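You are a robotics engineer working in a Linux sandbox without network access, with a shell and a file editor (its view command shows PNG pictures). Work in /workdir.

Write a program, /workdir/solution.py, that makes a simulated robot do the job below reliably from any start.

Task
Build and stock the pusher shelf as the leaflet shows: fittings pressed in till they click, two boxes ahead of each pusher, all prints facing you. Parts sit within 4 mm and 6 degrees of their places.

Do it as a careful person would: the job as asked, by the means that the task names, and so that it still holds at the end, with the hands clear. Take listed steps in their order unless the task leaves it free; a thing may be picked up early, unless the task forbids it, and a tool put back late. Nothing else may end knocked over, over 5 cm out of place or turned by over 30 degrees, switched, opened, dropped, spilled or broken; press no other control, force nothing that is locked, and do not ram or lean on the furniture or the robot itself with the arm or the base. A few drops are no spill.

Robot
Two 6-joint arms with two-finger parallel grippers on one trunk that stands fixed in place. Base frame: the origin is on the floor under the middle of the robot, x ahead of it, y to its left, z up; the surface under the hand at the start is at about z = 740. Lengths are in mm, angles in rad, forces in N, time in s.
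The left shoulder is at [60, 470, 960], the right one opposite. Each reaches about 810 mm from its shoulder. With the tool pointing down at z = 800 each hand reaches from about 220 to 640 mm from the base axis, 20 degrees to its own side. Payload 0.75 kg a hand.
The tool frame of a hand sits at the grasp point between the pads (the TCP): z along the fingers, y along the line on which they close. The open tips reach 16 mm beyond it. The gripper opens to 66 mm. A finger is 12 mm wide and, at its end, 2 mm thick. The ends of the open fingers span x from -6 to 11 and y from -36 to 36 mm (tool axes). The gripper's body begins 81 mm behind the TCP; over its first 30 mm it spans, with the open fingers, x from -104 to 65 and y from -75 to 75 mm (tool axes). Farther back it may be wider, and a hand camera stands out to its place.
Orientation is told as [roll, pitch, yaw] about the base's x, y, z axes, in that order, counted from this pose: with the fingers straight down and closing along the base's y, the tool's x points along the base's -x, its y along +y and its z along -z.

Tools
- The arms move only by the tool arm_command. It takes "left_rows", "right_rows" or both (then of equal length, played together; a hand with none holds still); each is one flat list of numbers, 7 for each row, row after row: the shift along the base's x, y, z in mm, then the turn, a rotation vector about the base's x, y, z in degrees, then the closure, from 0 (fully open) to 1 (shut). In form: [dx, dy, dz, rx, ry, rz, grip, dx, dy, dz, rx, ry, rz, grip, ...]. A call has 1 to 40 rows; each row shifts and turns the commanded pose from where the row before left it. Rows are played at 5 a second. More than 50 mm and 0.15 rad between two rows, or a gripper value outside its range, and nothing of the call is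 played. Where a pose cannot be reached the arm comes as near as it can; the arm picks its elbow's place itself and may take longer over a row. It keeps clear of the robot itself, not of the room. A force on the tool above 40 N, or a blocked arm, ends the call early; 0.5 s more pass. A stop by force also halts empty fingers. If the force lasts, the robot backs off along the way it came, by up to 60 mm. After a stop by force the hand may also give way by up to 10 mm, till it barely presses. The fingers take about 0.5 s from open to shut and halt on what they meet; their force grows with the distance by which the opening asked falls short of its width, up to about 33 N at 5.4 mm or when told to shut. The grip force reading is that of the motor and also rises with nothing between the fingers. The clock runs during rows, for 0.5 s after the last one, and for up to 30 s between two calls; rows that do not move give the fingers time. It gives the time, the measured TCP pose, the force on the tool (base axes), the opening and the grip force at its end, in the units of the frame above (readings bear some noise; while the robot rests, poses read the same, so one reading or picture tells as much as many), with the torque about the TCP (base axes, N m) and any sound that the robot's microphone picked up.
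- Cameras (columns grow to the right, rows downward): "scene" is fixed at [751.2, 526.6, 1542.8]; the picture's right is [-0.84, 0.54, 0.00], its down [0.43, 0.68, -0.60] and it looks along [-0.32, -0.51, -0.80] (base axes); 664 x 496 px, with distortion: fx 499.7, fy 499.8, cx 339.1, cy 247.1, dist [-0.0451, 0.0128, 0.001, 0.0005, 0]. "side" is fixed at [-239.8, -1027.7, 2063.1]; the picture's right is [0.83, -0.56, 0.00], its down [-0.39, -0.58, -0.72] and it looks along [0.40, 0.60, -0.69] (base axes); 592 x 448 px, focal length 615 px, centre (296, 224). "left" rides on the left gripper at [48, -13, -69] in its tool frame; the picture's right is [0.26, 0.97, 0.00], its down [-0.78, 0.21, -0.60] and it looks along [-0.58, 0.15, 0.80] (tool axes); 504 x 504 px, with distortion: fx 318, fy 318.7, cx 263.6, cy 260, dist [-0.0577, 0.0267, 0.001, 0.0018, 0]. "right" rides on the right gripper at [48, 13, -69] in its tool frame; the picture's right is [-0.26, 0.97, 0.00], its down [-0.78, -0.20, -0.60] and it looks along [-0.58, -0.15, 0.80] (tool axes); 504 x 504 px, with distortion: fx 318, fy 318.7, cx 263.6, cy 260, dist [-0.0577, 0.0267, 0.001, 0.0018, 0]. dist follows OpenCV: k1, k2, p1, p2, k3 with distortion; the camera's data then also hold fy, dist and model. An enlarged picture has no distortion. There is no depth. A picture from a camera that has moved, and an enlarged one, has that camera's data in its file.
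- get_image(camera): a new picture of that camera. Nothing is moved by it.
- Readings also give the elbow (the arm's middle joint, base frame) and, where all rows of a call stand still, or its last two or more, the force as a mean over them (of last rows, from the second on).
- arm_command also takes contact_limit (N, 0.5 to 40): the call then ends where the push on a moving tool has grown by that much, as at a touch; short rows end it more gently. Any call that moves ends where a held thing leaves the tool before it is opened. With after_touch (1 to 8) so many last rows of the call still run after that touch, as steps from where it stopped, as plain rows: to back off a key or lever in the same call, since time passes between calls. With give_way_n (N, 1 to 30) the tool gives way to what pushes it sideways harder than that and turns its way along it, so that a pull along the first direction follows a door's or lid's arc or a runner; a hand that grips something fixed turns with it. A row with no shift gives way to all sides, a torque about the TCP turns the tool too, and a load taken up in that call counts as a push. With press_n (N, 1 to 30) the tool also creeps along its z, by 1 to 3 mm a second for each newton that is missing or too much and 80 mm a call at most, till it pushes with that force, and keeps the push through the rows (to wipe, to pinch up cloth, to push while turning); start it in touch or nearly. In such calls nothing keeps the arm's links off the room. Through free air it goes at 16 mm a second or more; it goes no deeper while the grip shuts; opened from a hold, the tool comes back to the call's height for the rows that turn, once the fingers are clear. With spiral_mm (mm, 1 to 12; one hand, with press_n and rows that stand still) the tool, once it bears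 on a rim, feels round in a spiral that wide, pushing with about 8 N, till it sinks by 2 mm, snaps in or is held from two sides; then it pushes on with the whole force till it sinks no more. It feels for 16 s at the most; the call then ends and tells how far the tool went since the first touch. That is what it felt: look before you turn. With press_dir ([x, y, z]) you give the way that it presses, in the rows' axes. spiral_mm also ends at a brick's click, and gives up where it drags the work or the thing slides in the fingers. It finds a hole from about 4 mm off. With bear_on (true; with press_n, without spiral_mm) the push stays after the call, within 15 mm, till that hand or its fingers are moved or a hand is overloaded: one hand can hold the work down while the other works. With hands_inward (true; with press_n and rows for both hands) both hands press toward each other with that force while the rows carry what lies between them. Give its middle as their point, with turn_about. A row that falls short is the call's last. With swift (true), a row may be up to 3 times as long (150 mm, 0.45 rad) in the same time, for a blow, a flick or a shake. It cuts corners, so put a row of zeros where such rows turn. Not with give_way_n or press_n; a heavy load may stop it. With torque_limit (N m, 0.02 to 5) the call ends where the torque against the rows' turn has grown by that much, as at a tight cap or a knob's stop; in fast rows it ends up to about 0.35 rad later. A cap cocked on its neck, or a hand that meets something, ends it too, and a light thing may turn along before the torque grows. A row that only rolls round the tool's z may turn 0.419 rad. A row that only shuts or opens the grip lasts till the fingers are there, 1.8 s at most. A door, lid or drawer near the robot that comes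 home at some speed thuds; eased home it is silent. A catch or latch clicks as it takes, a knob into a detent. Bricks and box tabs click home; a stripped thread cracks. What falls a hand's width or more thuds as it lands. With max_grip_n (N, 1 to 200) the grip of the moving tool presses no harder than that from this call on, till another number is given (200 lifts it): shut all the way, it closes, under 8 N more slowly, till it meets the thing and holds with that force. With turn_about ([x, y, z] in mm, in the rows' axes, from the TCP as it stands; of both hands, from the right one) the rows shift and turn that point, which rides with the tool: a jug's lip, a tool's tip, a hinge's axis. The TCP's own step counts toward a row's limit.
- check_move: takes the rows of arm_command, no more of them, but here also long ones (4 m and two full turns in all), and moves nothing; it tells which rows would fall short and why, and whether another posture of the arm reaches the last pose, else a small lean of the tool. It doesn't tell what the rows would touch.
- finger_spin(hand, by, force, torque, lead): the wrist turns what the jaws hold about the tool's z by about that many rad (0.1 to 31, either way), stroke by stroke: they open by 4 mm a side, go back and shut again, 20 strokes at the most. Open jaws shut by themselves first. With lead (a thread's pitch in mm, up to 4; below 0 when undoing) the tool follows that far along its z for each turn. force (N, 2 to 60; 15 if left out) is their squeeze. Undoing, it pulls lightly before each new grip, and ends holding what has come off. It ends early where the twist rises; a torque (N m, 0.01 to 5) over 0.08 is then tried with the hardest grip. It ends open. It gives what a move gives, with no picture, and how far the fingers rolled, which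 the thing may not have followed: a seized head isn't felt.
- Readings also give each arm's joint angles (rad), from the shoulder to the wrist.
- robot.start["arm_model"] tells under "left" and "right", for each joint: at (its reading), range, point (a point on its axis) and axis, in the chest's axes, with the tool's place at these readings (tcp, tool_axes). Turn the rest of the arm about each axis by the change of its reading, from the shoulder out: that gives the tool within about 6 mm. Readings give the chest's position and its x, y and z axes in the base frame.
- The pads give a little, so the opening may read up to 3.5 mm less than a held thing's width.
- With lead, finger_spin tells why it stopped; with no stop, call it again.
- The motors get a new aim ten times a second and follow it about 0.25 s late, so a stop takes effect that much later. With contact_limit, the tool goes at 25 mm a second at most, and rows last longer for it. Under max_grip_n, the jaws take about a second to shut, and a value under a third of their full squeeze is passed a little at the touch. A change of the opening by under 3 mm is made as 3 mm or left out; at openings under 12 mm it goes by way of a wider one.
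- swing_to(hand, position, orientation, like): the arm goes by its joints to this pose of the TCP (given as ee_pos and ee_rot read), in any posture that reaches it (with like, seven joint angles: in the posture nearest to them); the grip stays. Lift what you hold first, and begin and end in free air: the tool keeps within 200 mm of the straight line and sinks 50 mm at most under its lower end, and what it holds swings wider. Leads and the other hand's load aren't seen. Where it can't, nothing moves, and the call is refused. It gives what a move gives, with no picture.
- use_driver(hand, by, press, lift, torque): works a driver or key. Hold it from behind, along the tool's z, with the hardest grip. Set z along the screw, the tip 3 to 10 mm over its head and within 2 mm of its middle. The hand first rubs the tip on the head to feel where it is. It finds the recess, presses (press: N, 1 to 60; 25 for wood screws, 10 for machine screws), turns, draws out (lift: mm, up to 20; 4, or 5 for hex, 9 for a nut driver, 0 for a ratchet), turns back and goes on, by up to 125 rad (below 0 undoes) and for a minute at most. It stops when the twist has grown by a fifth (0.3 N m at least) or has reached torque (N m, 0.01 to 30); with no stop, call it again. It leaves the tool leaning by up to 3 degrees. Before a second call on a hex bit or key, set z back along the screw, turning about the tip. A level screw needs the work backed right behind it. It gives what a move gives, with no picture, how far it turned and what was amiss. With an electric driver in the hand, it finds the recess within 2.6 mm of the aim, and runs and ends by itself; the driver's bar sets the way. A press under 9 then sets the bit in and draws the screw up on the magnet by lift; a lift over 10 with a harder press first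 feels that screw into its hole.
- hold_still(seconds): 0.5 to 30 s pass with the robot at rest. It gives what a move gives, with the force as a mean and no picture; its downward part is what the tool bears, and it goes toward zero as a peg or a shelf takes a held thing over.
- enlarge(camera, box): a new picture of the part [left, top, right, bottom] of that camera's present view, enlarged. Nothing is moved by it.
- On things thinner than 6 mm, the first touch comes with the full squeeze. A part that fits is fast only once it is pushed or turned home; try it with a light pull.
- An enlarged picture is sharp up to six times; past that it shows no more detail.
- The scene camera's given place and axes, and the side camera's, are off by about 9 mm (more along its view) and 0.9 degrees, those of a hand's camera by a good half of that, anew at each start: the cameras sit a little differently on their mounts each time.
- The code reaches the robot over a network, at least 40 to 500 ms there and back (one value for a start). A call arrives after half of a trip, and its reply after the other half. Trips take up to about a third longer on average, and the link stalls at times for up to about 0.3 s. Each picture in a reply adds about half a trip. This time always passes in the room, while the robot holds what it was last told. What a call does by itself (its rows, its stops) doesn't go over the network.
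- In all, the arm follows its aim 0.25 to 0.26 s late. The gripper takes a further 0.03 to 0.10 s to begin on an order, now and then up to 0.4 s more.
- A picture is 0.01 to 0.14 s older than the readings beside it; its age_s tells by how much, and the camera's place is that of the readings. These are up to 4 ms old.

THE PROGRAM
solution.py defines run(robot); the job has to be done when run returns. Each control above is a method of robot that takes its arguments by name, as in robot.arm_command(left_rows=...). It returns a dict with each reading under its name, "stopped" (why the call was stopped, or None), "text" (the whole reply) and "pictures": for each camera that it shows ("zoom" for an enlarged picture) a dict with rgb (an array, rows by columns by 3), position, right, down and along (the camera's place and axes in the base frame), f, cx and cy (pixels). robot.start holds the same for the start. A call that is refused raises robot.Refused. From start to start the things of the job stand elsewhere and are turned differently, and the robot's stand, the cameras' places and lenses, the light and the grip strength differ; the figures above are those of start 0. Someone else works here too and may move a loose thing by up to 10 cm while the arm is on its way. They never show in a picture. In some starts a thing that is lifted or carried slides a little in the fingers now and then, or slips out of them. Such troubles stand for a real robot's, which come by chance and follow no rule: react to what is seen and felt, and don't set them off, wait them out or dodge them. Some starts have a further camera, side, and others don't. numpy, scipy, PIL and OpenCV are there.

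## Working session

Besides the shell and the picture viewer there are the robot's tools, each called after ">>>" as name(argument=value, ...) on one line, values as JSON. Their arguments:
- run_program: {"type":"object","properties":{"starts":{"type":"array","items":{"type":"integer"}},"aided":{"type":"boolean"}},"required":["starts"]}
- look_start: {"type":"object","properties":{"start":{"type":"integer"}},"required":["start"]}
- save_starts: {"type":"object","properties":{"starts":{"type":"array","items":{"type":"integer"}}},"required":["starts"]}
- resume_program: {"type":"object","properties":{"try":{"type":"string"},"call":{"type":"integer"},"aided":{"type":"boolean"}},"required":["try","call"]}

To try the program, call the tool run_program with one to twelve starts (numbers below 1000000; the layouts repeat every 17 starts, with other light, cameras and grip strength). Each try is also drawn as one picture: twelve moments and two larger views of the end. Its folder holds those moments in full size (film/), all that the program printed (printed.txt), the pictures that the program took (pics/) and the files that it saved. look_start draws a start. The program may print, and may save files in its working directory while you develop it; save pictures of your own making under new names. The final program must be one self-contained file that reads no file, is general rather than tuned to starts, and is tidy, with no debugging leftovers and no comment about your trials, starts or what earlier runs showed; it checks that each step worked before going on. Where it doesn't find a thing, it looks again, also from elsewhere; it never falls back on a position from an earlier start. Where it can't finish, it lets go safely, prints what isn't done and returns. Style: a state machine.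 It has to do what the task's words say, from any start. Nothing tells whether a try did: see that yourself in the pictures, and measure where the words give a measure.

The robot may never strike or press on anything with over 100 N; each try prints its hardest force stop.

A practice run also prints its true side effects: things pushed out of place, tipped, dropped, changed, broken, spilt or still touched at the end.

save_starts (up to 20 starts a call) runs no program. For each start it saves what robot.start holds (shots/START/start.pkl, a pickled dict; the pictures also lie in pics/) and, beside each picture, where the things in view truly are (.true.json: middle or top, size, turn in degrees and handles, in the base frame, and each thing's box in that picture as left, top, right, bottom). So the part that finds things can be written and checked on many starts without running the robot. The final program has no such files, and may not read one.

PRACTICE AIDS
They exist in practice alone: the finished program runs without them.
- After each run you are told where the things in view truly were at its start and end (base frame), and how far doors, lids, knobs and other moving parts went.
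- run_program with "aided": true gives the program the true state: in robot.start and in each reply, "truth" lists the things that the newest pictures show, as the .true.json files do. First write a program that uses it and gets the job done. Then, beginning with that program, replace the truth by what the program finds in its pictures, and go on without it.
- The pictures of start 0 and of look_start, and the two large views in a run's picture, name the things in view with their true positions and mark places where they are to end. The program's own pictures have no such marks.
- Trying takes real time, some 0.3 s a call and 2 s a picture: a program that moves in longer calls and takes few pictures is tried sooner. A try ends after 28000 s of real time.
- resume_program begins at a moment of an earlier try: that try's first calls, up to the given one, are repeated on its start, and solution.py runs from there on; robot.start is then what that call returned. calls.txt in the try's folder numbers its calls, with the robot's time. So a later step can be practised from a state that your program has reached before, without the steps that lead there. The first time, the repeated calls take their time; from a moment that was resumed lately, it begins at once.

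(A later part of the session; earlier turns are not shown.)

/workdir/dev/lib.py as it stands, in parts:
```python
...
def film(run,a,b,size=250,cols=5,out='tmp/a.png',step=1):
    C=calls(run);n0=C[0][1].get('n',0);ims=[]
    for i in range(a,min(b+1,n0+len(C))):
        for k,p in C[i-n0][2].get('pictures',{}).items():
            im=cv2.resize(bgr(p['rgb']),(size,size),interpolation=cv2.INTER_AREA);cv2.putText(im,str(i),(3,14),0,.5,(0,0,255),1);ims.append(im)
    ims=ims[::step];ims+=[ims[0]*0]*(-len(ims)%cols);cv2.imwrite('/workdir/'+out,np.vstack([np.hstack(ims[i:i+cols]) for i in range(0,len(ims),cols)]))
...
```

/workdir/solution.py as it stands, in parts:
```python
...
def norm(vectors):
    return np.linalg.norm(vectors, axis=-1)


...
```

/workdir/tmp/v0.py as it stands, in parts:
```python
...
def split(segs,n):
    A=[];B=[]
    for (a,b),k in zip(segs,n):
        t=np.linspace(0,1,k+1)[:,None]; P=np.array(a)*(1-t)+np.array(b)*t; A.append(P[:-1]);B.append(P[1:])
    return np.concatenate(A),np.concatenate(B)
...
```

>>> run_program(starts=[143,144,145,146,147,148,149,150,151,152,153,154])

```text
start 143: the program ran to its end; ended at 2038 s after 1096 calls; force stops 0; side effects: none; picture: runs/062_start143/film.png
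truly, at the start (base frame, mm): pusher shelf deck middle [478.0, 79.0, 748.0], turned 4.0 degrees; eye cream box middle [410.0, 450.0, 781.0], turned -64.0 degrees; eye cream box middle [275.0, -151.0, 781.0], turned 98.0 degrees; neck cream box middle [281.0, 468.0, 781.0], turned 57.0 degrees; neck cream box middle [361.0, -172.0, 781.0], turned 148.0 degrees; hand cream box middle [314.0, 269.0, 781.0], turned -69.0 degrees; hand cream box middle [322.0, -290.0, 781.0], turned 179.0 degrees; price strip middle [268.0, 105.0, 764.0], turned -90.0 degrees; lane divider middle [599.0, 441.0, 745.0], turned 89.0 degrees; lane divider middle [418.0, 300.0, 745.0], turned -154.0 degrees; lane divider middle [274.0, 351.0, 745.0], turned -84.0 degrees; lane divider middle [565.0, 328.0, 745.0], turned -153.0 degrees; front fence middle [308.0, 105.0, 771.0], turned -90.0 degrees; pusher track middle [421.0, -85.0, 750.0], turned -70.0 degrees; pusher track middle [474.0, -162.0, 750.0], turned -90.0 degrees; pusher track middle [527.0, -215.0, 750.0], turned -88.0 degrees
truly, at the end (base frame, mm): pusher shelf deck middle [430.0, -58.0, 748.0], turned -89.0 degrees; eye cream box middle [375.0, 11.0, 801.0], turned -89.0 degrees; eye cream box middle [403.0, 12.0, 801.0], turned -89.0 degrees; neck cream box middle [376.0, -44.0, 801.0], turned -89.0 degrees; neck cream box middle [404.0, -43.0, 801.0], turned -89.0 degrees; hand cream box middle [378.0, -104.0, 801.0], turned -89.0 degrees; hand cream box middle [406.0, -101.0, 801.0], turned -89.0 degrees; price strip middle [348.0, -47.0, 764.0], turned -89.0 degrees; lane divider middle [438.0, -72.0, 773.0], turned 92.0 degrees; lane divider middle [436.0, 40.0, 773.0], turned 91.0 degrees; lane divider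 middle [440.0, -128.0, 773.0], turned 92.0 degrees; lane divider middle [437.0, -16.0, 773.0], turned -88.0 degrees; front fence middle [360.0, -46.0, 773.0], turned -89.0 degrees; pusher track middle [438.0, -44.0, 762.0], turned -89.0 degrees; pusher track middle [436.0, 12.0, 762.0], turned -89.0 degrees; pusher track middle [439.0, -100.0, 762.0], turned -89.0 degrees
The right track is in.
The middle track is in.
The left track is in.
The divider 1 is in.
The divider 2 is in.
The divider 3 is in.
The divider 4 is in.
The fence is in.
The first teal box is in.
The second teal box is in.
The first purple box is in.
The second purple box is in.
The first orange box is in.
The second orange box is in.
The price strip is in.
The flag is in.
The shelf is built and stocked.

start 144: the program ran to its end; ended at 2823 s after 1748 calls; force stops 0; side effects: none; picture: runs/062_start144/film.png
truly, at the start (base frame, mm): pusher shelf deck middle [586.0, 67.0, 748.0], turned -3.0 degrees; eye cream box middle [377.0, 329.0, 781.0], turned 76.0 degrees; eye cream box middle [371.0, -177.0, 781.0], turned -115.0 degrees; neck cream box middle [319.0, 56.0, 781.0], turned -77.0 degrees; neck cream box middle [442.0, -197.0, 781.0], turned -106.0 degrees; hand cream box middle [376.0, 251.0, 781.0], turned -39.0 degrees; hand cream box middle [461.0, -287.0, 781.0], turned 60.0 degrees; price strip middle [370.0, 93.0, 764.0], turned -89.0 degrees; lane divider middle [513.0, 262.0, 745.0], turned 28.0 degrees; lane divider middle [684.0, 275.0, 745.0], turned 87.0 degrees; lane divider middle [495.0, 446.0, 745.0], turned -88.0 degrees; lane divider middle [670.0, 377.0, 762.0], turned -73.0 degrees; front fence middle [410.0, 94.0, 771.0], turned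 -89.0 degrees; pusher track middle [567.0, -102.0, 750.0], turned 86.0 degrees; pusher track middle [573.0, -166.0, 750.0], turned -84.0 degrees; pusher track middle [562.0, -281.0, 751.0], turned -25.0 degrees
truly, at the end (base frame, mm): pusher shelf deck middle [534.0, -135.0, 748.0], turned -90.0 degrees; eye cream box middle [480.0, -67.0, 801.0], turned -90.0 degrees; eye cream box middle [508.0, -64.0, 801.0], turned -90.0 degrees; neck cream box middle [481.0, -123.0, 801.0], turned -90.0 degrees; neck cream box middle [509.0, -121.0, 801.0], turned -90.0 degrees; hand cream box middle [481.0, -176.0, 801.0], turned -90.0 degrees; hand cream box middle [509.0, -179.0, 801.0], turned -90.0 degrees; price strip middle [452.0, -121.0, 764.0], turned -90.0 degrees; lane divider middle [542.0, -93.0, 773.0], turned 90.0 degrees; lane divider middle [542.0, -149.0, 773.0], turned 90.0 degrees; lane divider middle [542.0, -37.0, 773.0], turned 90.0 degrees; lane divider middle [543.0, -205.0, 773.0], turned -90.0 degrees; front fence middle [465.0, -121.0, 773.0], turned -90.0 degrees; pusher track middle [542.0, -121.0, 762.0], turned -90.0 degrees; pusher track middle [542.0, -65.0, 762.0], turned -90.0 degrees; pusher track middle [543.0, -177.0, 762.0], turned -89.0 degrees
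Trouble: the deck has been moved
Trouble: the left hand does not get down to the deck
Trouble: the deck has been moved
Trouble: the left hand does not get down to the deck
Trouble: the deck does not come to its place
Trouble: the deck has been moved
Trouble: the left hand does not get down to the deck
Trouble: the deck has been moved
Trouble: the deck is not where it was
Trouble: the deck has been moved
Trouble: the deck does not come to its place
The middle track is in.
The right track is in.
The left track is in.
The divider 1 is in.
The divider 2 is in.
The divider 4 is in.
The divider 3 is in.
The fence is in.
The first teal box is in.
The second teal box is in.
The first purple box is in.
The second purple box is in.
The first orange box is in.
The second orange box is in.
The price strip is in.
The flag is in.
The shelf is built and stocked.

start 145: the program ran to its end; ended at 2122 s after 1035 calls; force stops 0; side effects: none; picture: runs/062_start145/film.png
truly, at the start (base frame, mm): pusher shelf deck middle [557.0, 64.0, 748.0], turned -90.0 degrees; eye cream box middle [384.0, 266.0, 781.0], turned 158.0 degrees; eye cream box middle [331.0, -122.0, 781.0], turned -8.0 degrees; neck cream box middle [341.0, 389.0, 781.0], turned -113.0 degrees; neck cream box middle [457.0, -234.0, 781.0], turned 101.0 degrees; hand cream box middle [315.0, 108.0, 781.0], turned -103.0 degrees; hand cream box middle [437.0, -101.0, 781.0], turned 79.0 degrees; price strip middle [365.0, 113.0, 764.0], turned -89.0 degrees; lane divider middle [657.0, 249.0, 745.0], turned 117.0 degrees; lane divider middle [491.0, 287.0, 745.0], turned 175.0 degrees; lane divider middle [684.0, 390.0, 745.0], turned -15.0 degrees; lane divider middle [509.0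, 408.0, 745.0], turned 80.0 degrees; front fence middle [405.0, 113.0, 771.0], turned -89.0 degrees; pusher track middle [615.0, -91.0, 750.0], turned -86.0 degrees; pusher track middle [643.0, -167.0, 750.0], turned -92.0 degrees; pusher track middle [575.0, -279.0, 751.0], turned -40.0 degrees
truly, at the end (base frame, mm): pusher shelf deck middle [563.0, -182.0, 748.0], turned -91.0 degrees; eye cream box middle [511.0, -110.0, 801.0], turned -91.0 degrees; eye cream box middle [539.0, -111.0, 801.0], turned -91.0 degrees; neck cream box middle [510.0, -169.0, 801.0], turned -91.0 degrees; neck cream box middle [538.0, -167.0, 801.0], turned -91.0 degrees; hand cream box middle [510.0, -223.0, 801.0], turned -91.0 degrees; hand cream box middle [538.0, -226.0, 801.0], turned -91.0 degrees; price strip middle [482.0, -167.0, 764.0], turned -91.0 degrees; lane divider middle [572.0, -196.0, 773.0], turned 89.0 degrees; lane divider middle [573.0, -84.0, 773.0], turned 89.0 degrees; lane divider middle [571.0, -252.0, 773.0], turned -91.0 degrees; lane divider middle [572.0, -140.0, 773.0], turned 89.0 degrees; front fence middle [494.0, -167.0, 773.0], turned -91.0 degrees; pusher track middle [571.0, -224.0, 762.0], turned -91.0 degrees; pusher track middle [572.0, -168.0, 762.0], turned -91.0 degrees; pusher track middle [573.0, -112.0, 762.0], turned -91.0 degrees
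Trouble: the deck has been moved
The right track is in.
The middle track is in.
The left track is in.
The divider 1 is in.
The divider 2 is in.
The divider 3 is in.
The divider 4 is in.
The fence is in.
The first teal box is in.
The second teal box is in.
The first purple box is in.
The second purple box is in.
The first orange box is in.
The second orange box is in.
The price strip is in.
The flag is in.
The shelf is built and stocked.

start 146: the program ran to its end; ended at 1725 s after 999 calls; force stops 0; side effects: none; picture: runs/062_start146/film.png
truly, at the start (base frame, mm): pusher shelf deck middle [569.0, 12.0, 748.0], turned 8.0 degrees; eye cream box middle [357.0, 192.0, 781.0], turned -100.0 degrees; eye cream box middle [278.0, -285.0, 781.0], turned -180.0 degrees; neck cream box middle [331.0, 275.0, 781.0], turned 115.0 degrees; neck cream box middle [410.0, -140.0, 781.0], turned 82.0 degrees; hand cream box middle [304.0, 348.0, 781.0], turned 155.0 degrees; hand cream box middle [544.0, -268.0, 781.0], turned 163.0 degrees; price strip middle [298.0, 18.0, 764.0], turned -90.0 degrees; lane divider middle [486.0, 173.0, 745.0], turned 91.0 degrees; lane divider middle [679.0, 348.0, 745.0], turned -10.0 degrees; lane divider middle [547.0, 262.0, 745.0], turned 65.0 degrees; lane divider middle [560.0, 371.0, 745.0], turned -54.0 degrees; front fence middle [338.0, 17.0, 771.0], turned -90.0 degrees; pusher track middle [609.0, -147.0, 750.0], turned -106.0 degrees; pusher track middle [442.0, -207.0, 750.0], turned -96.0 degrees; pusher track middle [390.0, -339.0, 751.0], turned -49.0 degrees
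truly, at the end (base frame, mm): pusher shelf deck middle [480.0, -94.0, 748.0], turned -90.0 degrees; eye cream box middle [427.0, -23.0, 801.0], turned -90.0 degrees; eye cream box middle [455.0, -24.0, 801.0], turned -90.0 degrees; neck cream box middle [427.0, -78.0, 801.0], turned -90.0 degrees; neck cream box middle [455.0, -79.0, 801.0], turned -90.0 degrees; hand cream box middle [427.0, -136.0, 801.0], turned -90.0 degrees; hand cream box middle [455.0, -136.0, 801.0], turned -90.0 degrees; price strip middle [399.0, -79.0, 764.0], turned -90.0 degrees; lane divider middle [489.0, 4.0, 773.0], turned 90.0 degrees; lane divider middle [489.0, -164.0, 773.0], turned 90.0 degrees; lane divider middle [489.0, -108.0, 773.0], turned 90.0 degrees; lane divider middle [489.0, -52.0, 773.0], turned -90.0 degrees; front fence middle [411.0, -79.0, 773.0], turned -90.0 degrees; pusher track middle [489.0, -80.0, 762.0], turned -90.0 degrees; pusher track middle [489.0, -136.0, 762.0], turned -90.0 degrees; pusher track middle [489.0, -24.0, 762.0], turned -90.0 degrees
The right track is in.
The middle track is in.
The left track is in.
The divider 1 is in.
The divider 2 is in.
The divider 3 is in.
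The divider 4 is in.
The fence is in.
The first teal box is in.
The second teal box is in.
The first purple box is in.
The second purple box is in.
The first orange box is in.
The second orange box is in.
The price strip is in.
The flag is in.
The shelf is built and stocked.

start 147: the program ran to its end; ended at 1764 s after 1048 calls; force stops 0; side effects: none; picture: runs/062_start147/film.png
truly, at the start (base frame, mm): pusher shelf deck middle [546.0, 15.0, 748.0], turned -170.0 degrees; eye cream box middle [303.0, 223.0, 781.0], turned -13.0 degrees; eye cream box middle [322.0, -111.0, 781.0], turned 175.0 degrees; neck cream box middle [380.0, 233.0, 781.0], turned 38.0 degrees; neck cream box middle [274.0, 35.0, 781.0], turned -101.0 degrees; hand cream box middle [530.0, 288.0, 781.0], turned -17.0 degrees; hand cream box middle [329.0, -238.0, 781.0], turned -85.0 degrees; price strip middle [325.0, 82.0, 764.0], turned -91.0 degrees; lane divider middle [523.0, 186.0, 745.0], turned 89.0 degrees; lane divider middle [510.0, 234.0, 762.0], turned -91.0 degrees; lane divider middle [480.0, 391.0, 745.0], turned -79.0 degrees; lane divider middle [614.0, 361.0, 745.0], turned -9.0 degrees; front fence middle [365.0, 82.0, 771.0], turned -91.0 degrees; pusher track middle [466.0, -152.0, 750.0], turned -97.0 degrees; pusher track middle [547.0, -226.0, 750.0], turned -92.0 degrees; pusher track middle [471.0, -333.0, 751.0], turned -146.0 degrees
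truly, at the end (base frame, mm): pusher shelf deck middle [491.0, -93.0, 748.0], turned -90.0 degrees; eye cream box middle [438.0, -25.0, 801.0], turned -90.0 degrees; eye cream box middle [466.0, -22.0, 801.0], turned -90.0 degrees; neck cream box middle [438.0, -78.0, 801.0], turned -90.0 degrees; neck cream box middle [466.0, -77.0, 801.0], turned -90.0 degrees; hand cream box middle [438.0, -137.0, 801.0], turned -90.0 degrees; hand cream box middle [466.0, -137.0, 801.0], turned -90.0 degrees; price strip middle [409.0, -78.0, 764.0], turned -90.0 degrees; lane divider middle [500.0, -51.0, 773.0], turned 90.0 degrees; lane divider middle [499.0, -163.0, 773.0], turned -90.0 degrees; lane divider middle [500.0, 5.0, 773.0], turned 90.0 degrees; lane divider middle [499.0, -107.0, 773.0], turned -90.0 degrees; front fence middle [422.0, -79.0, 773.0], turned -90.0 degrees; pusher track middle [499.0, -79.0, 762.0], turned -90.0 degrees; pusher track middle [499.0, -135.0, 762.0], turned -90.0 degrees; pusher track middle [500.0, -23.0, 762.0], turned -90.0 degrees
Trouble: the track is not where it was
The right track is in.
The middle track is in.
The left track is in.
The divider 1 is in.
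The divider 4 is in.
The divider 2 is in.
The divider 3 is in.
The fence is in.
The first teal box is in.
The second teal box is in.
The first purple box is in.
The second purple box is in.
The first orange box is in.
The second orange box is in.
The price strip is in.
The flag is in.
The shelf is built and stocked.

start 148: the program ran to its end; ended at 1941 s after 1123 calls; force stops 0; side effects: none; picture: runs/062_start148/film.png
truly, at the start (base frame, mm): pusher shelf deck middle [529.0, -1.0, 748.0], turned -180.0 degrees; eye cream box middle [385.0, 262.0, 781.0], turned 113.0 degrees; eye cream box middle [359.0, -299.0, 781.0], turned 92.0 degrees; neck cream box middle [446.0, 219.0, 781.0], turned -63.0 degrees; neck cream box middle [377.0, -159.0, 781.0], turned 77.0 degrees; hand cream box middle [315.0, 301.0, 781.0], turned -172.0 degrees; hand cream box middle [306.0, -98.0, 781.0], turned 141.0 degrees; price strip middle [308.0, 113.0, 764.0], turned -84.0 degrees; lane divider middle [366.0, 381.0, 745.0], turned 102.0 degrees; lane divider middle [558.0, 247.0, 745.0], turned 70.0 degrees; lane divider middle [571.0, 145.0, 745.0], turned -88.0 degrees; lane divider middle [595.0, 352.0, 745.0], turned 86.0 degrees; front fence middle [347.0, 117.0, 771.0], turned -84.0 degrees; pusher track middle [529.0, -132.0, 750.0], turned -96.0 degrees; pusher track middle [497.0, -217.0, 750.0], turned -116.0 degrees; pusher track middle [471.0, -303.0, 750.0], turned -91.0 degrees
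truly, at the end (base frame, mm): pusher shelf deck middle [502.0, -105.0, 748.0], turned -89.0 degrees; eye cream box middle [448.0, -34.0, 801.0], turned -89.0 degrees; eye cream box middle [476.0, -34.0, 801.0], turned -89.0 degrees; neck cream box middle [449.0, -92.0, 801.0], turned -89.0 degrees; neck cream box middle [477.0, -89.0, 801.0], turned -89.0 degrees; hand cream box middle [450.0, -148.0, 801.0], turned -89.0 degrees; hand cream box middle [478.0, -147.0, 801.0], turned -89.0 degrees; price strip middle [421.0, -91.0, 764.0], turned -89.0 degrees; lane divider middle [511.0, -118.0, 773.0], turned -89.0 degrees; lane divider middle [512.0, -174.0, 773.0], turned 91.0 degrees; lane divider middle [510.0, -62.0, 773.0], turned 91.0 degrees; lane divider middle [509.0, -6.0, 773.0], turned 91.0 degrees; front fence middle [433.0, -92.0, 773.0], turned -89.0 degrees; pusher track middle [511.0, -146.0, 762.0], turned -89.0 degrees; pusher track middle [510.0, -90.0, 762.0], turned -89.0 degrees; pusher track middle [509.0, -34.0, 762.0], turned -89.0 degrees
Trouble: the track is not where it was
Trouble: the right arm has no free way
The right track is not in its seat.
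The right track is in.
The middle track is in.
The left track is in.
The divider 1 is in.
The divider 2 is in.
The divider 3 is in.
The divider 4 is in.
The fence is in.
The first teal box is in.
The second teal box is in.
The first purple box is in.
The second purple box is in.
The first orange box is in.
The second orange box is in.
The price strip is in.
The flag is in.
The shelf is built and stocked.

start 149: the program ran to its end; ended at 1892 s after 988 calls; force stops 0; side effects: none; picture: runs/062_start149/film.png
truly, at the start (base frame, mm): pusher shelf deck middle [525.0, 28.0, 748.0], turned -90.0 degrees; eye cream box middle [394.0, 300.0, 781.0], turned -17.0 degrees; eye cream box middle [477.0, -146.0, 781.0], turned 49.0 degrees; neck cream box middle [330.0, 379.0, 781.0], turned -11.0 degrees; neck cream box middle [346.0, -163.0, 781.0], turned -122.0 degrees; hand cream box middle [400.0, 377.0, 781.0], turned 6.0 degrees; hand cream box middle [370.0, -253.0, 781.0], turned -92.0 degrees; price strip middle [286.0, 49.0, 764.0], turned -91.0 degrees; lane divider middle [592.0, 191.0, 762.0], turned -72.0 degrees; lane divider middle [347.0, 208.0, 745.0], turned 111.0 degrees; lane divider middle [517.0, 286.0, 762.0], turned -113.0 degrees; lane divider middle [722.0, 341.0, 745.0], turned -80.0 degrees; front fence middle [326.0, 48.0, 771.0], turned -91.0 degrees; pusher track middle [590.0, -153.0, 750.0], turned 84.0 degrees; pusher track middle [578.0, -227.0, 750.0], turned -89.0 degrees; pusher track middle [473.0, -310.0, 750.0], turned -67.0 degrees
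truly, at the end (base frame, mm): pusher shelf deck middle [483.0, -82.0, 748.0], turned -90.0 degrees; eye cream box middle [430.0, -13.0, 801.0], turned -90.0 degrees; eye cream box middle [458.0, -12.0, 801.0], turned -90.0 degrees; neck cream box middle [430.0, -69.0, 801.0], turned -90.0 degrees; neck cream box middle [458.0, -68.0, 801.0], turned -90.0 degrees; hand cream box middle [430.0, -125.0, 801.0], turned -90.0 degrees; hand cream box middle [458.0, -125.0, 801.0], turned -90.0 degrees; price strip middle [401.0, -68.0, 764.0], turned -90.0 degrees; lane divider middle [492.0, -152.0, 773.0], turned -90.0 degrees; lane divider middle [491.0, 16.0, 773.0], turned 90.0 degrees; lane divider middle [492.0, -96.0, 773.0], turned -90.0 degrees; lane divider middle [491.0, -40.0, 773.0], turned -90.0 degrees; front fence middle [414.0, -69.0, 773.0], turned -90.0 degrees; pusher track middle [492.0, -124.0, 762.0], turned -90.0 degrees; pusher track middle [491.0, -68.0, 762.0], turned -90.0 degrees; pusher track middle [491.0, -12.0, 762.0], turned -90.0 degrees
The right track is in.
The middle track is in.
The left track is in.
The divider 3 is in.
The divider 4 is in.
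The divider 1 is in.
Trouble: no divider is known
The divider 2 is in.
The fence is in.
The first teal box is in.
The second teal box is in.
The first purple box is in.
The second purple box is in.
The first orange box is in.
The second orange box is in.
The price strip is in.
The flag is in.
The shelf is built and stocked.

start 150: the program ran to its end; ended at 2233 s after 1244 calls; force stops 0; side effects: none; picture: runs/062_start150/film.png
truly, at the start (base frame, mm): pusher shelf deck middle [601.0, 80.0, 748.0], turned -146.0 degrees; eye cream box middle [477.0, 416.0, 781.0], turned -91.0 degrees; eye cream box middle [366.0, -208.0, 781.0], turned -149.0 degrees; neck cream box middle [391.0, 411.0, 781.0], turned 127.0 degrees; neck cream box middle [351.0, -67.0, 781.0], turned 157.0 degrees; hand cream box middle [396.0, 293.0, 781.0], turned -96.0 degrees; hand cream box middle [416.0, -153.0, 781.0], turned -1.0 degrees; price strip middle [341.0, 151.0, 764.0], turned -88.0 degrees; lane divider middle [581.0, 245.0, 762.0], turned -90.0 degrees; lane divider middle [669.0, 300.0, 745.0], turned 104.0 degrees; lane divider middle [501.0, 305.0, 745.0], turned -82.0 degrees; lane divider middle [607.0, 413.0, 745.0], turned 75.0 degrees; front fence middle [381.0, 152.0, 771.0], turned -88.0 degrees; pusher track middle [607.0, -123.0, 750.0], turned -85.0 degrees; pusher track middle [609.0, -181.0, 750.0], turned 92.0 degrees; pusher track middle [611.0, -289.0, 751.0], turned -55.0 degrees
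truly, at the end (base frame, mm): pusher shelf deck middle [538.0, -145.0, 748.0], turned -89.0 degrees; eye cream box middle [484.0, -76.0, 801.0], turned -89.0 degrees; eye cream box middle [512.0, -74.0, 801.0], turned -89.0 degrees; neck cream box middle [485.0, -133.0, 801.0], turned -89.0 degrees; neck cream box middle [513.0, -131.0, 801.0], turned -89.0 degrees; hand cream box middle [486.0, -188.0, 801.0], turned -89.0 degrees; hand cream box middle [514.0, -188.0, 801.0], turned -89.0 degrees; price strip middle [457.0, -132.0, 764.0], turned -89.0 degrees; lane divider middle [548.0, -215.0, 773.0], turned 91.0 degrees; lane divider middle [547.0, -159.0, 773.0], turned 91.0 degrees; lane divider middle [545.0, -47.0, 773.0], turned -89.0 degrees; lane divider middle [546.0, -103.0, 773.0], turned 91.0 degrees; front fence middle [469.0, -132.0, 773.0], turned -89.0 degrees; pusher track middle [546.0, -131.0, 762.0], turned -89.0 degrees; pusher track middle [547.0, -187.0, 762.0], turned -89.0 degrees; pusher track middle [545.0, -75.0, 762.0], turned -89.0 degrees
Trouble: the track has left the right hand
Trouble: the track has left the right hand
The left track is in.
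Trouble: the track has left the right hand
The right track is in.
The middle track is in.
The divider 4 is in.
The divider 1 is in.
The divider 2 is in.
The divider 3 is in.
The fence is in.
The first teal box is in.
The second teal box is in.
The first purple box is in.
The second purple box is in.
The first orange box is in.
The second orange box is in.
The price strip is in.
The flag is in.
The shelf is built and stocked.

start 151: the program ran to its end; ended at 2081 s after 978 calls; force stops 0; side effects: none; picture: runs/062_start151/film.png
truly, at the start (base frame, mm): pusher shelf deck middle [545.0, 51.0, 748.0], turned -96.0 degrees; eye cream box middle [348.0, 386.0, 781.0], turned 127.0 degrees; eye cream box middle [377.0, -259.0, 781.0], turned 63.0 degrees; neck cream box middle [410.0, 313.0, 781.0], turned 97.0 degrees; neck cream box middle [445.0, -124.0, 781.0], turned -149.0 degrees; hand cream box middle [347.0, 290.0, 781.0], turned 55.0 degrees; hand cream box middle [406.0, -187.0, 781.0], turned -156.0 degrees; price strip middle [350.0, 87.0, 764.0], turned -92.0 degrees; lane divider middle [575.0, 207.0, 762.0], turned -86.0 degrees; lane divider middle [581.0, 241.0, 762.0], turned -90.0 degrees; lane divider middle [546.0, 297.0, 745.0], turned 112.0 degrees; lane divider middle [521.0, 392.0, 745.0], turned 103.0 degrees; front fence middle [390.0, 86.0, 771.0], turned -92.0 degrees; pusher track middle [573.0, -132.0, 750.0], turned -94.0 degrees; pusher track middle [609.0, -199.0, 750.0], turned -97.0 degrees; pusher track middle [475.0, -325.0, 751.0], turned 152.0 degrees
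truly, at the end (base frame, mm): pusher shelf deck middle [538.0, -113.0, 748.0], turned -89.0 degrees; eye cream box middle [483.0, -42.0, 801.0], turned -89.0 degrees; eye cream box middle [511.0, -41.0, 801.0], turned -89.0 degrees; neck cream box middle [484.0, -99.0, 801.0], turned -89.0 degrees; neck cream box middle [512.0, -100.0, 801.0], turned -89.0 degrees; hand cream box middle [485.0, -155.0, 801.0], turned -89.0 degrees; hand cream box middle [513.0, -153.0, 801.0], turned -89.0 degrees; price strip middle [456.0, -101.0, 764.0], turned -89.0 degrees; lane divider middle [546.0, -127.0, 773.0], turned -89.0 degrees; lane divider middle [547.0, -183.0, 773.0], turned -89.0 degrees; lane divider middle [544.0, -15.0, 773.0], turned 91.0 degrees; lane divider middle [545.0, -71.0, 773.0], turned -89.0 degrees; front fence middle [468.0, -100.0, 773.0], turned -89.0 degrees; pusher track middle [546.0, -99.0, 762.0], turned -89.0 degrees; pusher track middle [545.0, -43.0, 762.0], turned -89.0 degrees; pusher track middle [547.0, -155.0, 762.0], turned -89.0 degrees
The right track is in.
The middle track is in.
The left track is in.
The divider 4 is in.
The divider 3 is in.
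The divider 1 is in.
The divider 2 is in.
The fence is in.
The first teal box is in.
The second teal box is in.
The first purple box is in.
Trouble: the right hand does not get down to the purple
The second purple box is in.
The first orange box is in.
The second orange box is in.
The price strip is in.
The flag is in.
The shelf is built and stocked.

start 152: the program ran to its end; ended at 1882 s after 993 calls; force stops 0; side effects: none; picture: runs/062_start152/film.png
truly, at the start (base frame, mm): pusher shelf deck middle [495.0, 16.0, 748.0], turned -84.0 degrees; eye cream box middle [309.0, 260.0, 781.0], turned 75.0 degrees; eye cream box middle [310.0, -282.0, 781.0], turned 137.0 degrees; neck cream box middle [352.0, 359.0, 781.0], turned 41.0 degrees; neck cream box middle [376.0, -278.0, 781.0], turned -102.0 degrees; hand cream box middle [412.0, 239.0, 781.0], turned 166.0 degrees; hand cream box middle [348.0, -174.0, 781.0], turned -43.0 degrees; price strip middle [300.0, 81.0, 764.0], turned -88.0 degrees; lane divider middle [514.0, 169.0, 762.0], turned -93.0 degrees; lane divider middle [531.0, 215.0, 762.0], turned -90.0 degrees; lane divider middle [622.0, 374.0, 745.0], turned 92.0 degrees; lane divider middle [570.0, 288.0, 745.0], turned 103.0 degrees; front fence middle [340.0, 82.0, 771.0], turned -88.0 degrees; pusher track middle [556.0, -142.0, 750.0], turned -87.0 degrees; pusher track middle [594.0, -195.0, 750.0], turned 88.0 degrees; pusher track middle [635.0, -266.0, 750.0], turned 105.0 degrees
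truly, at the end (base frame, mm): pusher shelf deck middle [485.0, -87.0, 748.0], turned -89.0 degrees; eye cream box middle [431.0, -19.0, 801.0], turned -89.0 degrees; eye cream box middle [459.0, -19.0, 801.0], turned -89.0 degrees; neck cream box middle [432.0, -73.0, 801.0], turned -89.0 degrees; neck cream box middle [460.0, -72.0, 801.0], turned -89.0 degrees; hand cream box middle [433.0, -129.0, 802.0], turned -89.0 degrees; hand cream box middle [461.0, -131.0, 801.0], turned -89.0 degrees; price strip middle [404.0, -76.0, 764.0], turned -89.0 degrees; lane divider middle [494.0, -101.0, 773.0], turned 91.0 degrees; lane divider middle [495.0, -157.0, 773.0], turned 91.0 degrees; lane divider middle [492.0, 11.0, 773.0], turned 91.0 degrees; lane divider middle [493.0, -45.0, 773.0], turned 91.0 degrees; front fence middle [416.0, -75.0, 773.0], turned -89.0 degrees; pusher track middle [494.0, -73.0, 762.0], turned -89.0 degrees; pusher track middle [495.0, -129.0, 762.0], turned -89.0 degrees; pusher track middle [492.0, -17.0, 762.0], turned -89.0 degrees
Trouble: the track has left the right hand
The right track is in.
The middle track is in.
The left track is in.
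Trouble: the divider does not get down
The divider 4 is in.
The divider 3 is in.
The divider 1 is in.
The divider 2 is in.
The fence is in.
The first teal box is in.
The second teal box is in.
The first purple box is in.
The second purple box is in.
The first orange box is in.
The second orange box is in.
The price strip is in.
The flag is in.
The shelf is built and stocked.

start 153: the program ran to its end; ended at 1579 s after 930 calls; force stops 0; side effects: none; picture: runs/062_start153/film.png
truly, at the start (base frame, mm): pusher shelf deck middle [493.0, -25.0, 748.0], turned -90.0 degrees; eye cream box middle [364.0, 176.0, 781.0], turned -174.0 degrees; eye cream box middle [455.0, -206.0, 781.0], turned -36.0 degrees; neck cream box middle [609.0, 360.0, 781.0], turned 85.0 degrees; neck cream box middle [392.0, -316.0, 781.0], turned 159.0 degrees; hand cream box middle [335.0, 313.0, 781.0], turned 103.0 degrees; hand cream box middle [294.0, -343.0, 781.0], turned -167.0 degrees; price strip middle [288.0, -48.0, 764.0], turned -84.0 degrees; lane divider middle [557.0, 194.0, 745.0], turned 132.0 degrees; lane divider middle [629.0, 57.0, 745.0], turned -3.0 degrees; lane divider middle [411.0, 274.0, 745.0], turned 162.0 degrees; lane divider middle [533.0, 292.0, 762.0], turned -86.0 degrees; front fence middle [328.0, -44.0, 771.0], turned -84.0 degrees; pusher track middle [585.0, -178.0, 750.0], turned 97.0 degrees; pusher track middle [570.0, -254.0, 750.0], turned -96.0 degrees; pusher track middle [498.0, -364.0, 751.0], turned -155.0 degrees
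truly, at the end (base frame, mm): pusher shelf deck middle [470.0, -92.0, 748.0], turned -89.0 degrees; eye cream box middle [416.0, -23.0, 801.0], turned -89.0 degrees; eye cream box middle [444.0, -24.0, 801.0], turned -89.0 degrees; neck cream box middle [417.0, -79.0, 801.0], turned -89.0 degrees; neck cream box middle [445.0, -77.0, 801.0], turned -89.0 degrees; hand cream box middle [418.0, -136.0, 801.0], turned -89.0 degrees; hand cream box middle [446.0, -134.0, 801.0], turned -89.0 degrees; price strip middle [390.0, -79.0, 764.0], turned -89.0 degrees; lane divider middle [478.0, -50.0, 773.0], turned 91.0 degrees; lane divider middle [480.0, -162.0, 773.0], turned -89.0 degrees; lane divider middle [477.0, 6.0, 773.0], turned 91.0 degrees; lane divider middle [479.0, -106.0, 773.0], turned -89.0 degrees; front fence middle [401.0, -79.0, 773.0], turned -89.0 degrees; pusher track middle [478.0, -78.0, 762.0], turned -89.0 degrees; pusher track middle [477.0, -22.0, 762.0], turned -89.0 degrees; pusher track middle [479.0, -134.0, 762.0], turned -89.0 degrees
The right track is in.
The middle track is in.
The left track is in.
The divider 3 is in.
The divider 1 is in.
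The divider 2 is in.
Trouble: the left arm cannot reach that far
Trouble: the left arm cannot reach that far
The divider 4 is in.
The fence is in.
The first teal box is in.
The second teal box is in.
The first purple box is in.
The second purple box is in.
The first orange box is in.
The second orange box is in.
The price strip is in.
The flag is in.
The shelf is built and stocked.

start 154: the program ran to its end; ended at 1907 s after 1045 calls; force stops 0; side effects: none; picture: runs/062_start154/film.png
truly, at the start (base frame, mm): pusher shelf deck middle [503.0, 118.0, 748.0], turned -88.0 degrees; eye cream box middle [415.0, 391.0, 781.0], turned 82.0 degrees; eye cream box middle [410.0, -163.0, 781.0], turned 177.0 degrees; neck cream box middle [308.0, 331.0, 781.0], turned 152.0 degrees; neck cream box middle [291.0, -79.0, 781.0], turned -126.0 degrees; hand cream box middle [626.0, 361.0, 781.0], turned 167.0 degrees; hand cream box middle [398.0, -114.0, 781.0], turned 2.0 degrees; price strip middle [331.0, 148.0, 764.0], turned -92.0 degrees; lane divider middle [597.0, 297.0, 762.0], turned -91.0 degrees; lane divider middle [644.0, 133.0, 745.0], turned 4.0 degrees; lane divider middle [636.0, 480.0, 745.0], turned 80.0 degrees; lane divider middle [318.0, 461.0, 745.0], turned 54.0 degrees; front fence middle [371.0, 146.0, 771.0], turned -92.0 degrees; pusher track middle [534.0, -51.0, 750.0], turned -98.0 degrees; pusher track middle [586.0, -121.0, 750.0], turned 84.0 degrees; pusher track middle [567.0, -235.0, 751.0], turned -126.0 degrees
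truly, at the end (base frame, mm): pusher shelf deck middle [491.0, -109.0, 748.0], turned -90.0 degrees; eye cream box middle [437.0, -38.0, 801.0], turned -90.0 degrees; eye cream box middle [465.0, -39.0, 801.0], turned -90.0 degrees; neck cream box middle [437.0, -93.0, 801.0], turned -90.0 degrees; neck cream box middle [465.0, -96.0, 801.0], turned -90.0 degrees; hand cream box middle [438.0, -151.0, 801.0], turned -90.0 degrees; hand cream box middle [466.0, -152.0, 801.0], turned -90.0 degrees; price strip middle [411.0, -95.0, 764.0], turned -90.0 degrees; lane divider middle [499.0, -179.0, 773.0], turned -90.0 degrees; lane divider middle [499.0, -123.0, 773.0], turned 90.0 degrees; lane divider middle [499.0, -67.0, 773.0], turned 90.0 degrees; lane divider middle [499.0, -11.0, 773.0], turned -90.0 degrees; front fence middle [421.0, -95.0, 773.0], turned -90.0 degrees; pusher track middle [499.0, -151.0, 762.0], turned -90.0 degrees; pusher track middle [499.0, -39.0, 762.0], turned -90.0 degrees; pusher track middle [499.0, -95.0, 762.0], turned -90.0 degrees
The right track is in.
The middle track is in.
The left track is in.
The divider 1 is in.
The divider 4 is in.
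The divider 2 is in.
The divider 3 is in.
Trouble: the fence has been moved
The fence is in.
The first teal box is in.
The second teal box is in.
The first purple box is in.
The second purple box is in.
The first orange box is in.
The second orange box is in.
The price strip is in.
The flag is in.
The shelf is built and stocked.
```

```bash
cd /workdir && cmp solution.py runs/062_start143/solution.py && echo same; cat > tmp/m.py <<'EOF'
import numpy as np
# deck x y yaw | 6 boxes | strip | 4 dividers | fence | 3 tracks   (true end places of run 062)
D={143:"430 -58 -89 375 11 403 12 376 -44 404 -43 378 -104 406 -101 348 -47 438 -72 436 40 440 -128 437 -16 360 -46 438 -44 436 12 439 -100",
144:"534 -135 -90 480 -67 508 -64 481 -123 509 -121 481 -176 509 -179 452 -121 542 -93 542 -149 542 -37 543 -205 465 -121 542 -121 542 -65 543 -177",
145:"563 -182 -91 511 -110 539 -111 510 -169 538 -167 510 -223 538 -226 482 -167 572 -196 573 -84 571 -252 572 -140 494 -167 571 -224 572 -168 573 -112",
146:"480 -94 -90 427 -23 455 -24 427 -78 455 -79 427 -136 455 -136 399 -79 489 4 489 -164 489 -108 489 -52 411 -79 489 -80 489 -136 489 -24",
147:"491 -93 -90 438 -25 466 -22 438 -78 466 -77 438 -137 466 -137 409 -78 500 -51 499 -163 500 5 499 -107 422 -79 499 -79 499 -135 500 -23",
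148:"502 -105 -89 448 -34 476 -34 449 -92 477 -89 450 -148 478 -147 421 -91 511 -118 512 -174 510 -62 509 -6 433 -92 511 -146 510 -90 509 -34",
149:"483 -82 -90 430 -13 458 -12 430 -69 458 -68 430 -125 458 -125 401 -68 492 -152 491 16 492 -96 491 -40 414 -69 492 -124 491 -68 491 -12",
150:"538 -145 -89 484 -76 512 -74 485 -133 513 -131 486 -188 514 -188 457 -132 548 -215 547 -159 545 -47 546 -103 469 -132 546 -131 547 -187 545 -75",
151:"538 -113 -89 483 -42 511 -41 484 -99 512 -100 485 -155 513 -153 456 -101 546 -127 547 -183 544 -15 545 -71 468 -100 546 -99 545 -43 547 -155",
152:"485 -87 -89 431 -19 459 -19 432 -73 460 -72 433 -129 461 -131 404 -76 494 -101 495 -157 492 11 493 -45 416 -75 494 -73 495 -129 492 -17",
153:"470 -92 -89 416 -23 444 -24 417 -79 445 -77 418 -136 446 -134 390 -79 478 -50 480 -162 477 6 479 -106 401 -79 478 -78 477 -22 479 -134",
154:"491 -109 -90 437 -38 465 -39 437 -93 465 -96 438 -151 466 -152 411 -95 499 -179 499 -123 499 -67 499 -11 421 -95 499 -151 499 -39 499 -95"}
seats=dict(box=[(x,y) for x in(-70,-14,42) for y in(-53.3,-25.3)],strip=[(-14,-81)],divider=[(x,8.4) for x in(-98,-42,14,70)],fence=[(-14,-69.2)],track=[(x,8.4) for x in(-70,-14,42)])
kinds=['box']*6+['strip']+['divider']*4+['fence']+['track']*3
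for s,t in D.items():
    v=np.array(t.split(),float);a=np.radians(v[2]);P=(v[3:].reshape(-1,2)-v[:2])@np.array([[np.cos(a),-np.sin(a)],[np.sin(a),np.cos(a)]]);e={}
    for k,p in zip(kinds,P): e[k]=max(e.get(k,0),round(float(np.linalg.norm(np.array(seats[k])-p,axis=1).min()),1))
    print(s,e)
EOF
python3 tmp/m.py; python3 - <<'EOF'
import cv2,numpy as np
ims=[]
for s in range(143,155):
    im=cv2.imread(f'/workdir/runs/062_start{s}/film.png')[600:]
    a=np.hstack([cv2.resize(im[:,50:590],(378,280)),im[20:300,1000:1160]]);ims.append(cv2.putText(a.copy(),str(s),(4,16),0,.5,(0,0,255),2))
cv2.imwrite('/workdir/tmp/a.png',np.vstack([np.hstack(ims[i:i+3]) for i in range(0,12,3)]))
EOF
```

```text
same
143 {'box': 3.1, 'strip': 1.8, 'divider': 0.7, 'fence': 1.0, 'track': 1.2}
144 {'box': 2.1, 'strip': 1.0, 'divider': 0.6, 'fence': 0.2, 'track': 0.6}
145 {'box': 2.7, 'strip': 0.5, 'divider': 0.9, 'fence': 0.2, 'track': 0.4}
146 {'box': 2.0, 'strip': 1.0, 'divider': 0.6, 'fence': 1.0, 'track': 0.6}
147 {'box': 2.0, 'strip': 1.4, 'divider': 0.6, 'fence': 0.2, 'track': 0.6}
148 {'box': 2.5, 'strip': 1.4, 'divider': 0.9, 'fence': 0.5, 'track': 0.9}
149 {'box': 1.0, 'strip': 1.0, 'divider': 0.6, 'fence': 1.0, 'track': 0.6}
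150 {'box': 1.5, 'strip': 0.5, 'divider': 0.4, 'fence': 0.5, 'track': 0.2}
151 {'box': 2.5, 'strip': 1.0, 'divider': 0.7, 'fence': 0.6, 'track': 0.2}
152 {'box': 1.7, 'strip': 1.6, 'divider': 0.4, 'fence': 0.9, 'track': 0.9}
153 {'box': 1.6, 'strip': 1.3, 'divider': 0.4, 'fence': 0.5, 'track': 0.2}
154 {'box': 2.1, 'strip': 1.0, 'divider': 0.4, 'fence': 0.8, 'track': 0.4}
```

View /workdir/tmp/a.png

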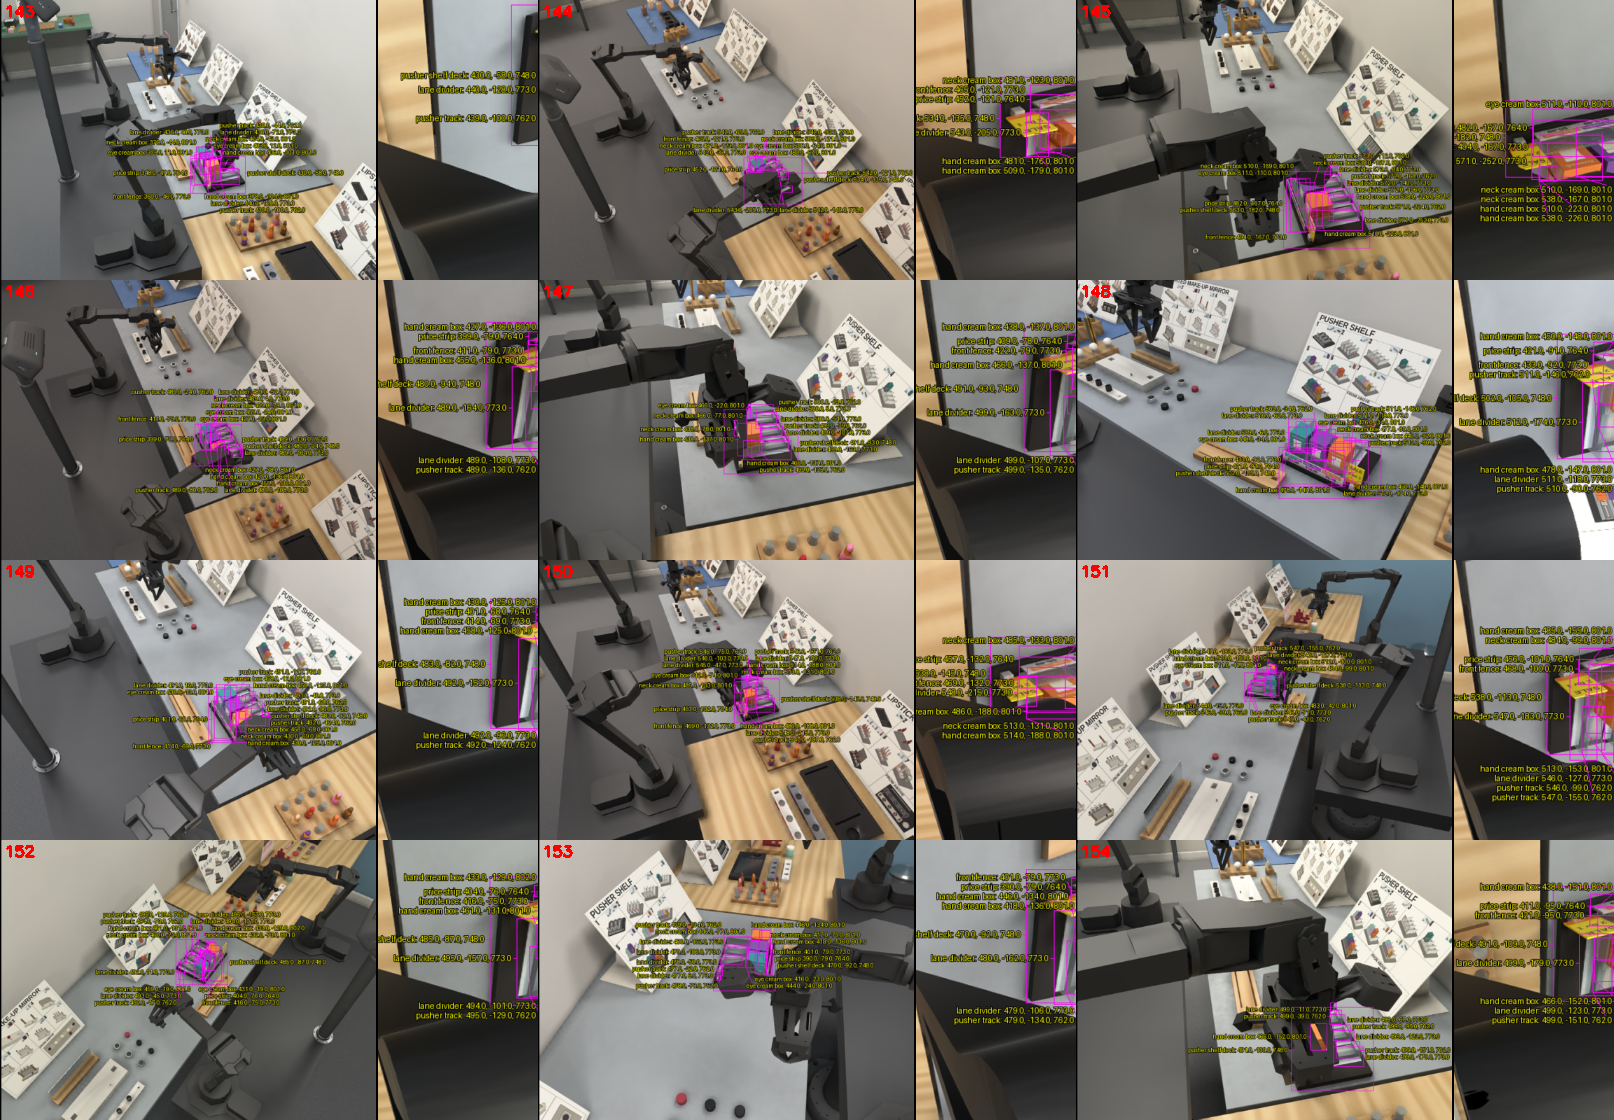

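View /workdir/runs/062_start144/film.png

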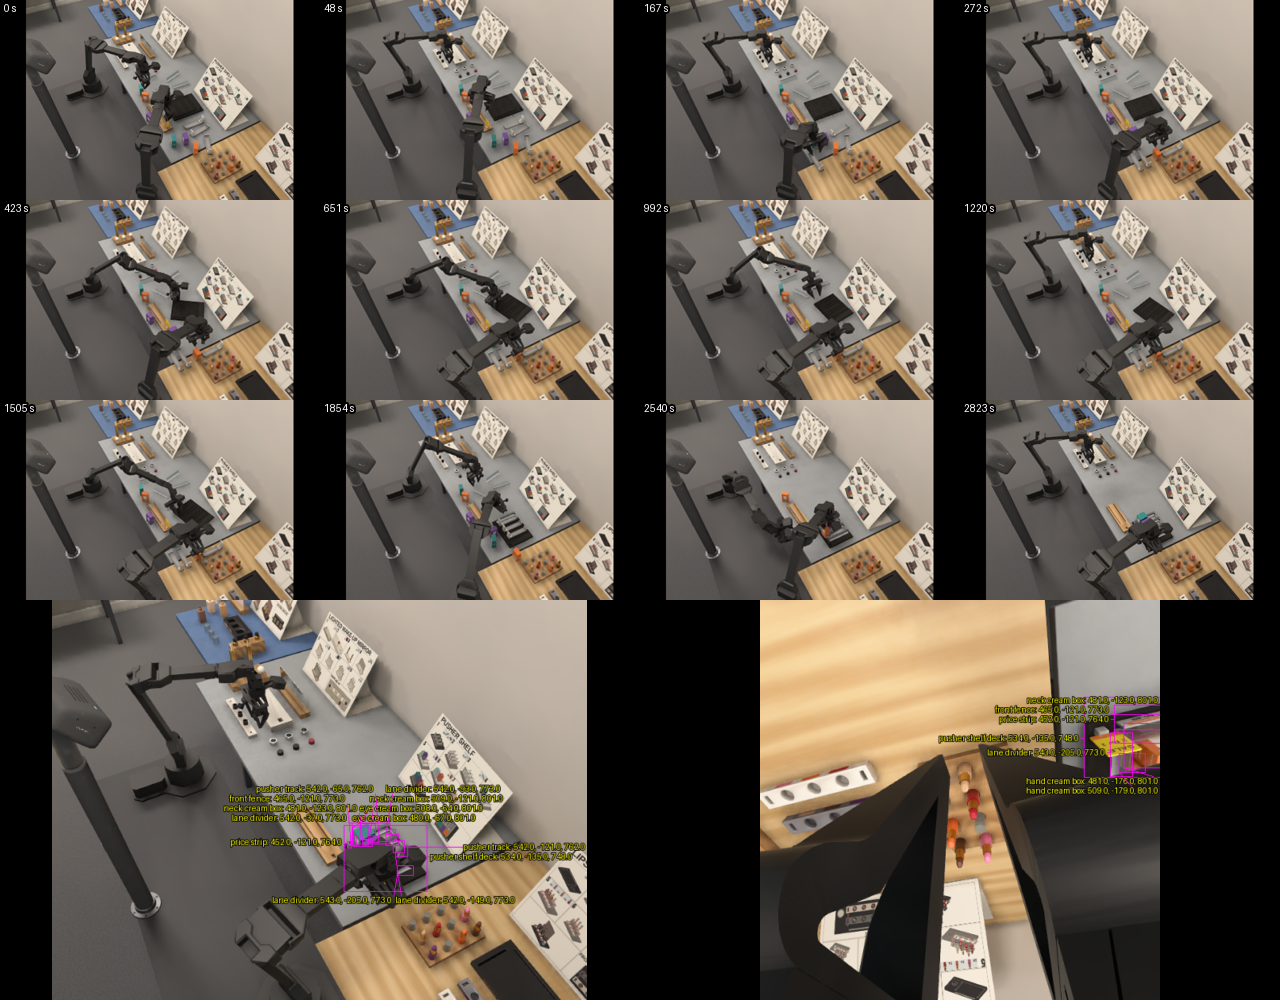

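```bash
cd /workdir && python3 - <<'EOF'
import glob,cv2,numpy as np,os
top=[]
for s,c in((143,(345,305)),(146,(330,290)),(149,(375,270)),(153,(320,210))):
    im=cv2.imread(sorted(glob.glob(f'runs/062_start{s}/film/11_*'))[0])
    im=cv2.resize(cv2.getRectSubPix(im,(200,200),c),(400,400),interpolation=cv2.INTER_CUBIC);top.append(cv2.putText(im,str(s),(4,16),0,.5,(0,0,255),2))
rows=[np.hstack(top)]
for s in (147,148,150,152):
    fs=sorted(glob.glob(f'runs/062_start{s}/pics/*_right.png'),key=lambda f:int(os.path.basename(f).split('_')[0]))
    fs=[f for f in fs if 82<int(os.path.basename(f).split('_')[0])<(330 if s!=150 else 430)]
    fs=[fs[int(k)] for k in np.linspace(0,len(fs)-1,20)];ims=[]
    for f in fs:
        im=cv2.resize((255*(cv2.imread(f)/255.)**.75).astype(np.uint8),(160,160),interpolation=cv2.INTER_AREA);ims.append(cv2.putText(im,f'{s}:'+os.path.basename(f).split('_')[0],(2,12),0,.45,(0,0,255),1))
    rows+=[np.hstack(ims[:10]),np.hstack(ims[10:])]
cv2.imwrite('tmp/a.png',np.vstack(rows))
EOF
cmp solution.py tmp/solution_062.py && echo final-in-place
```

```text
final-in-place
```

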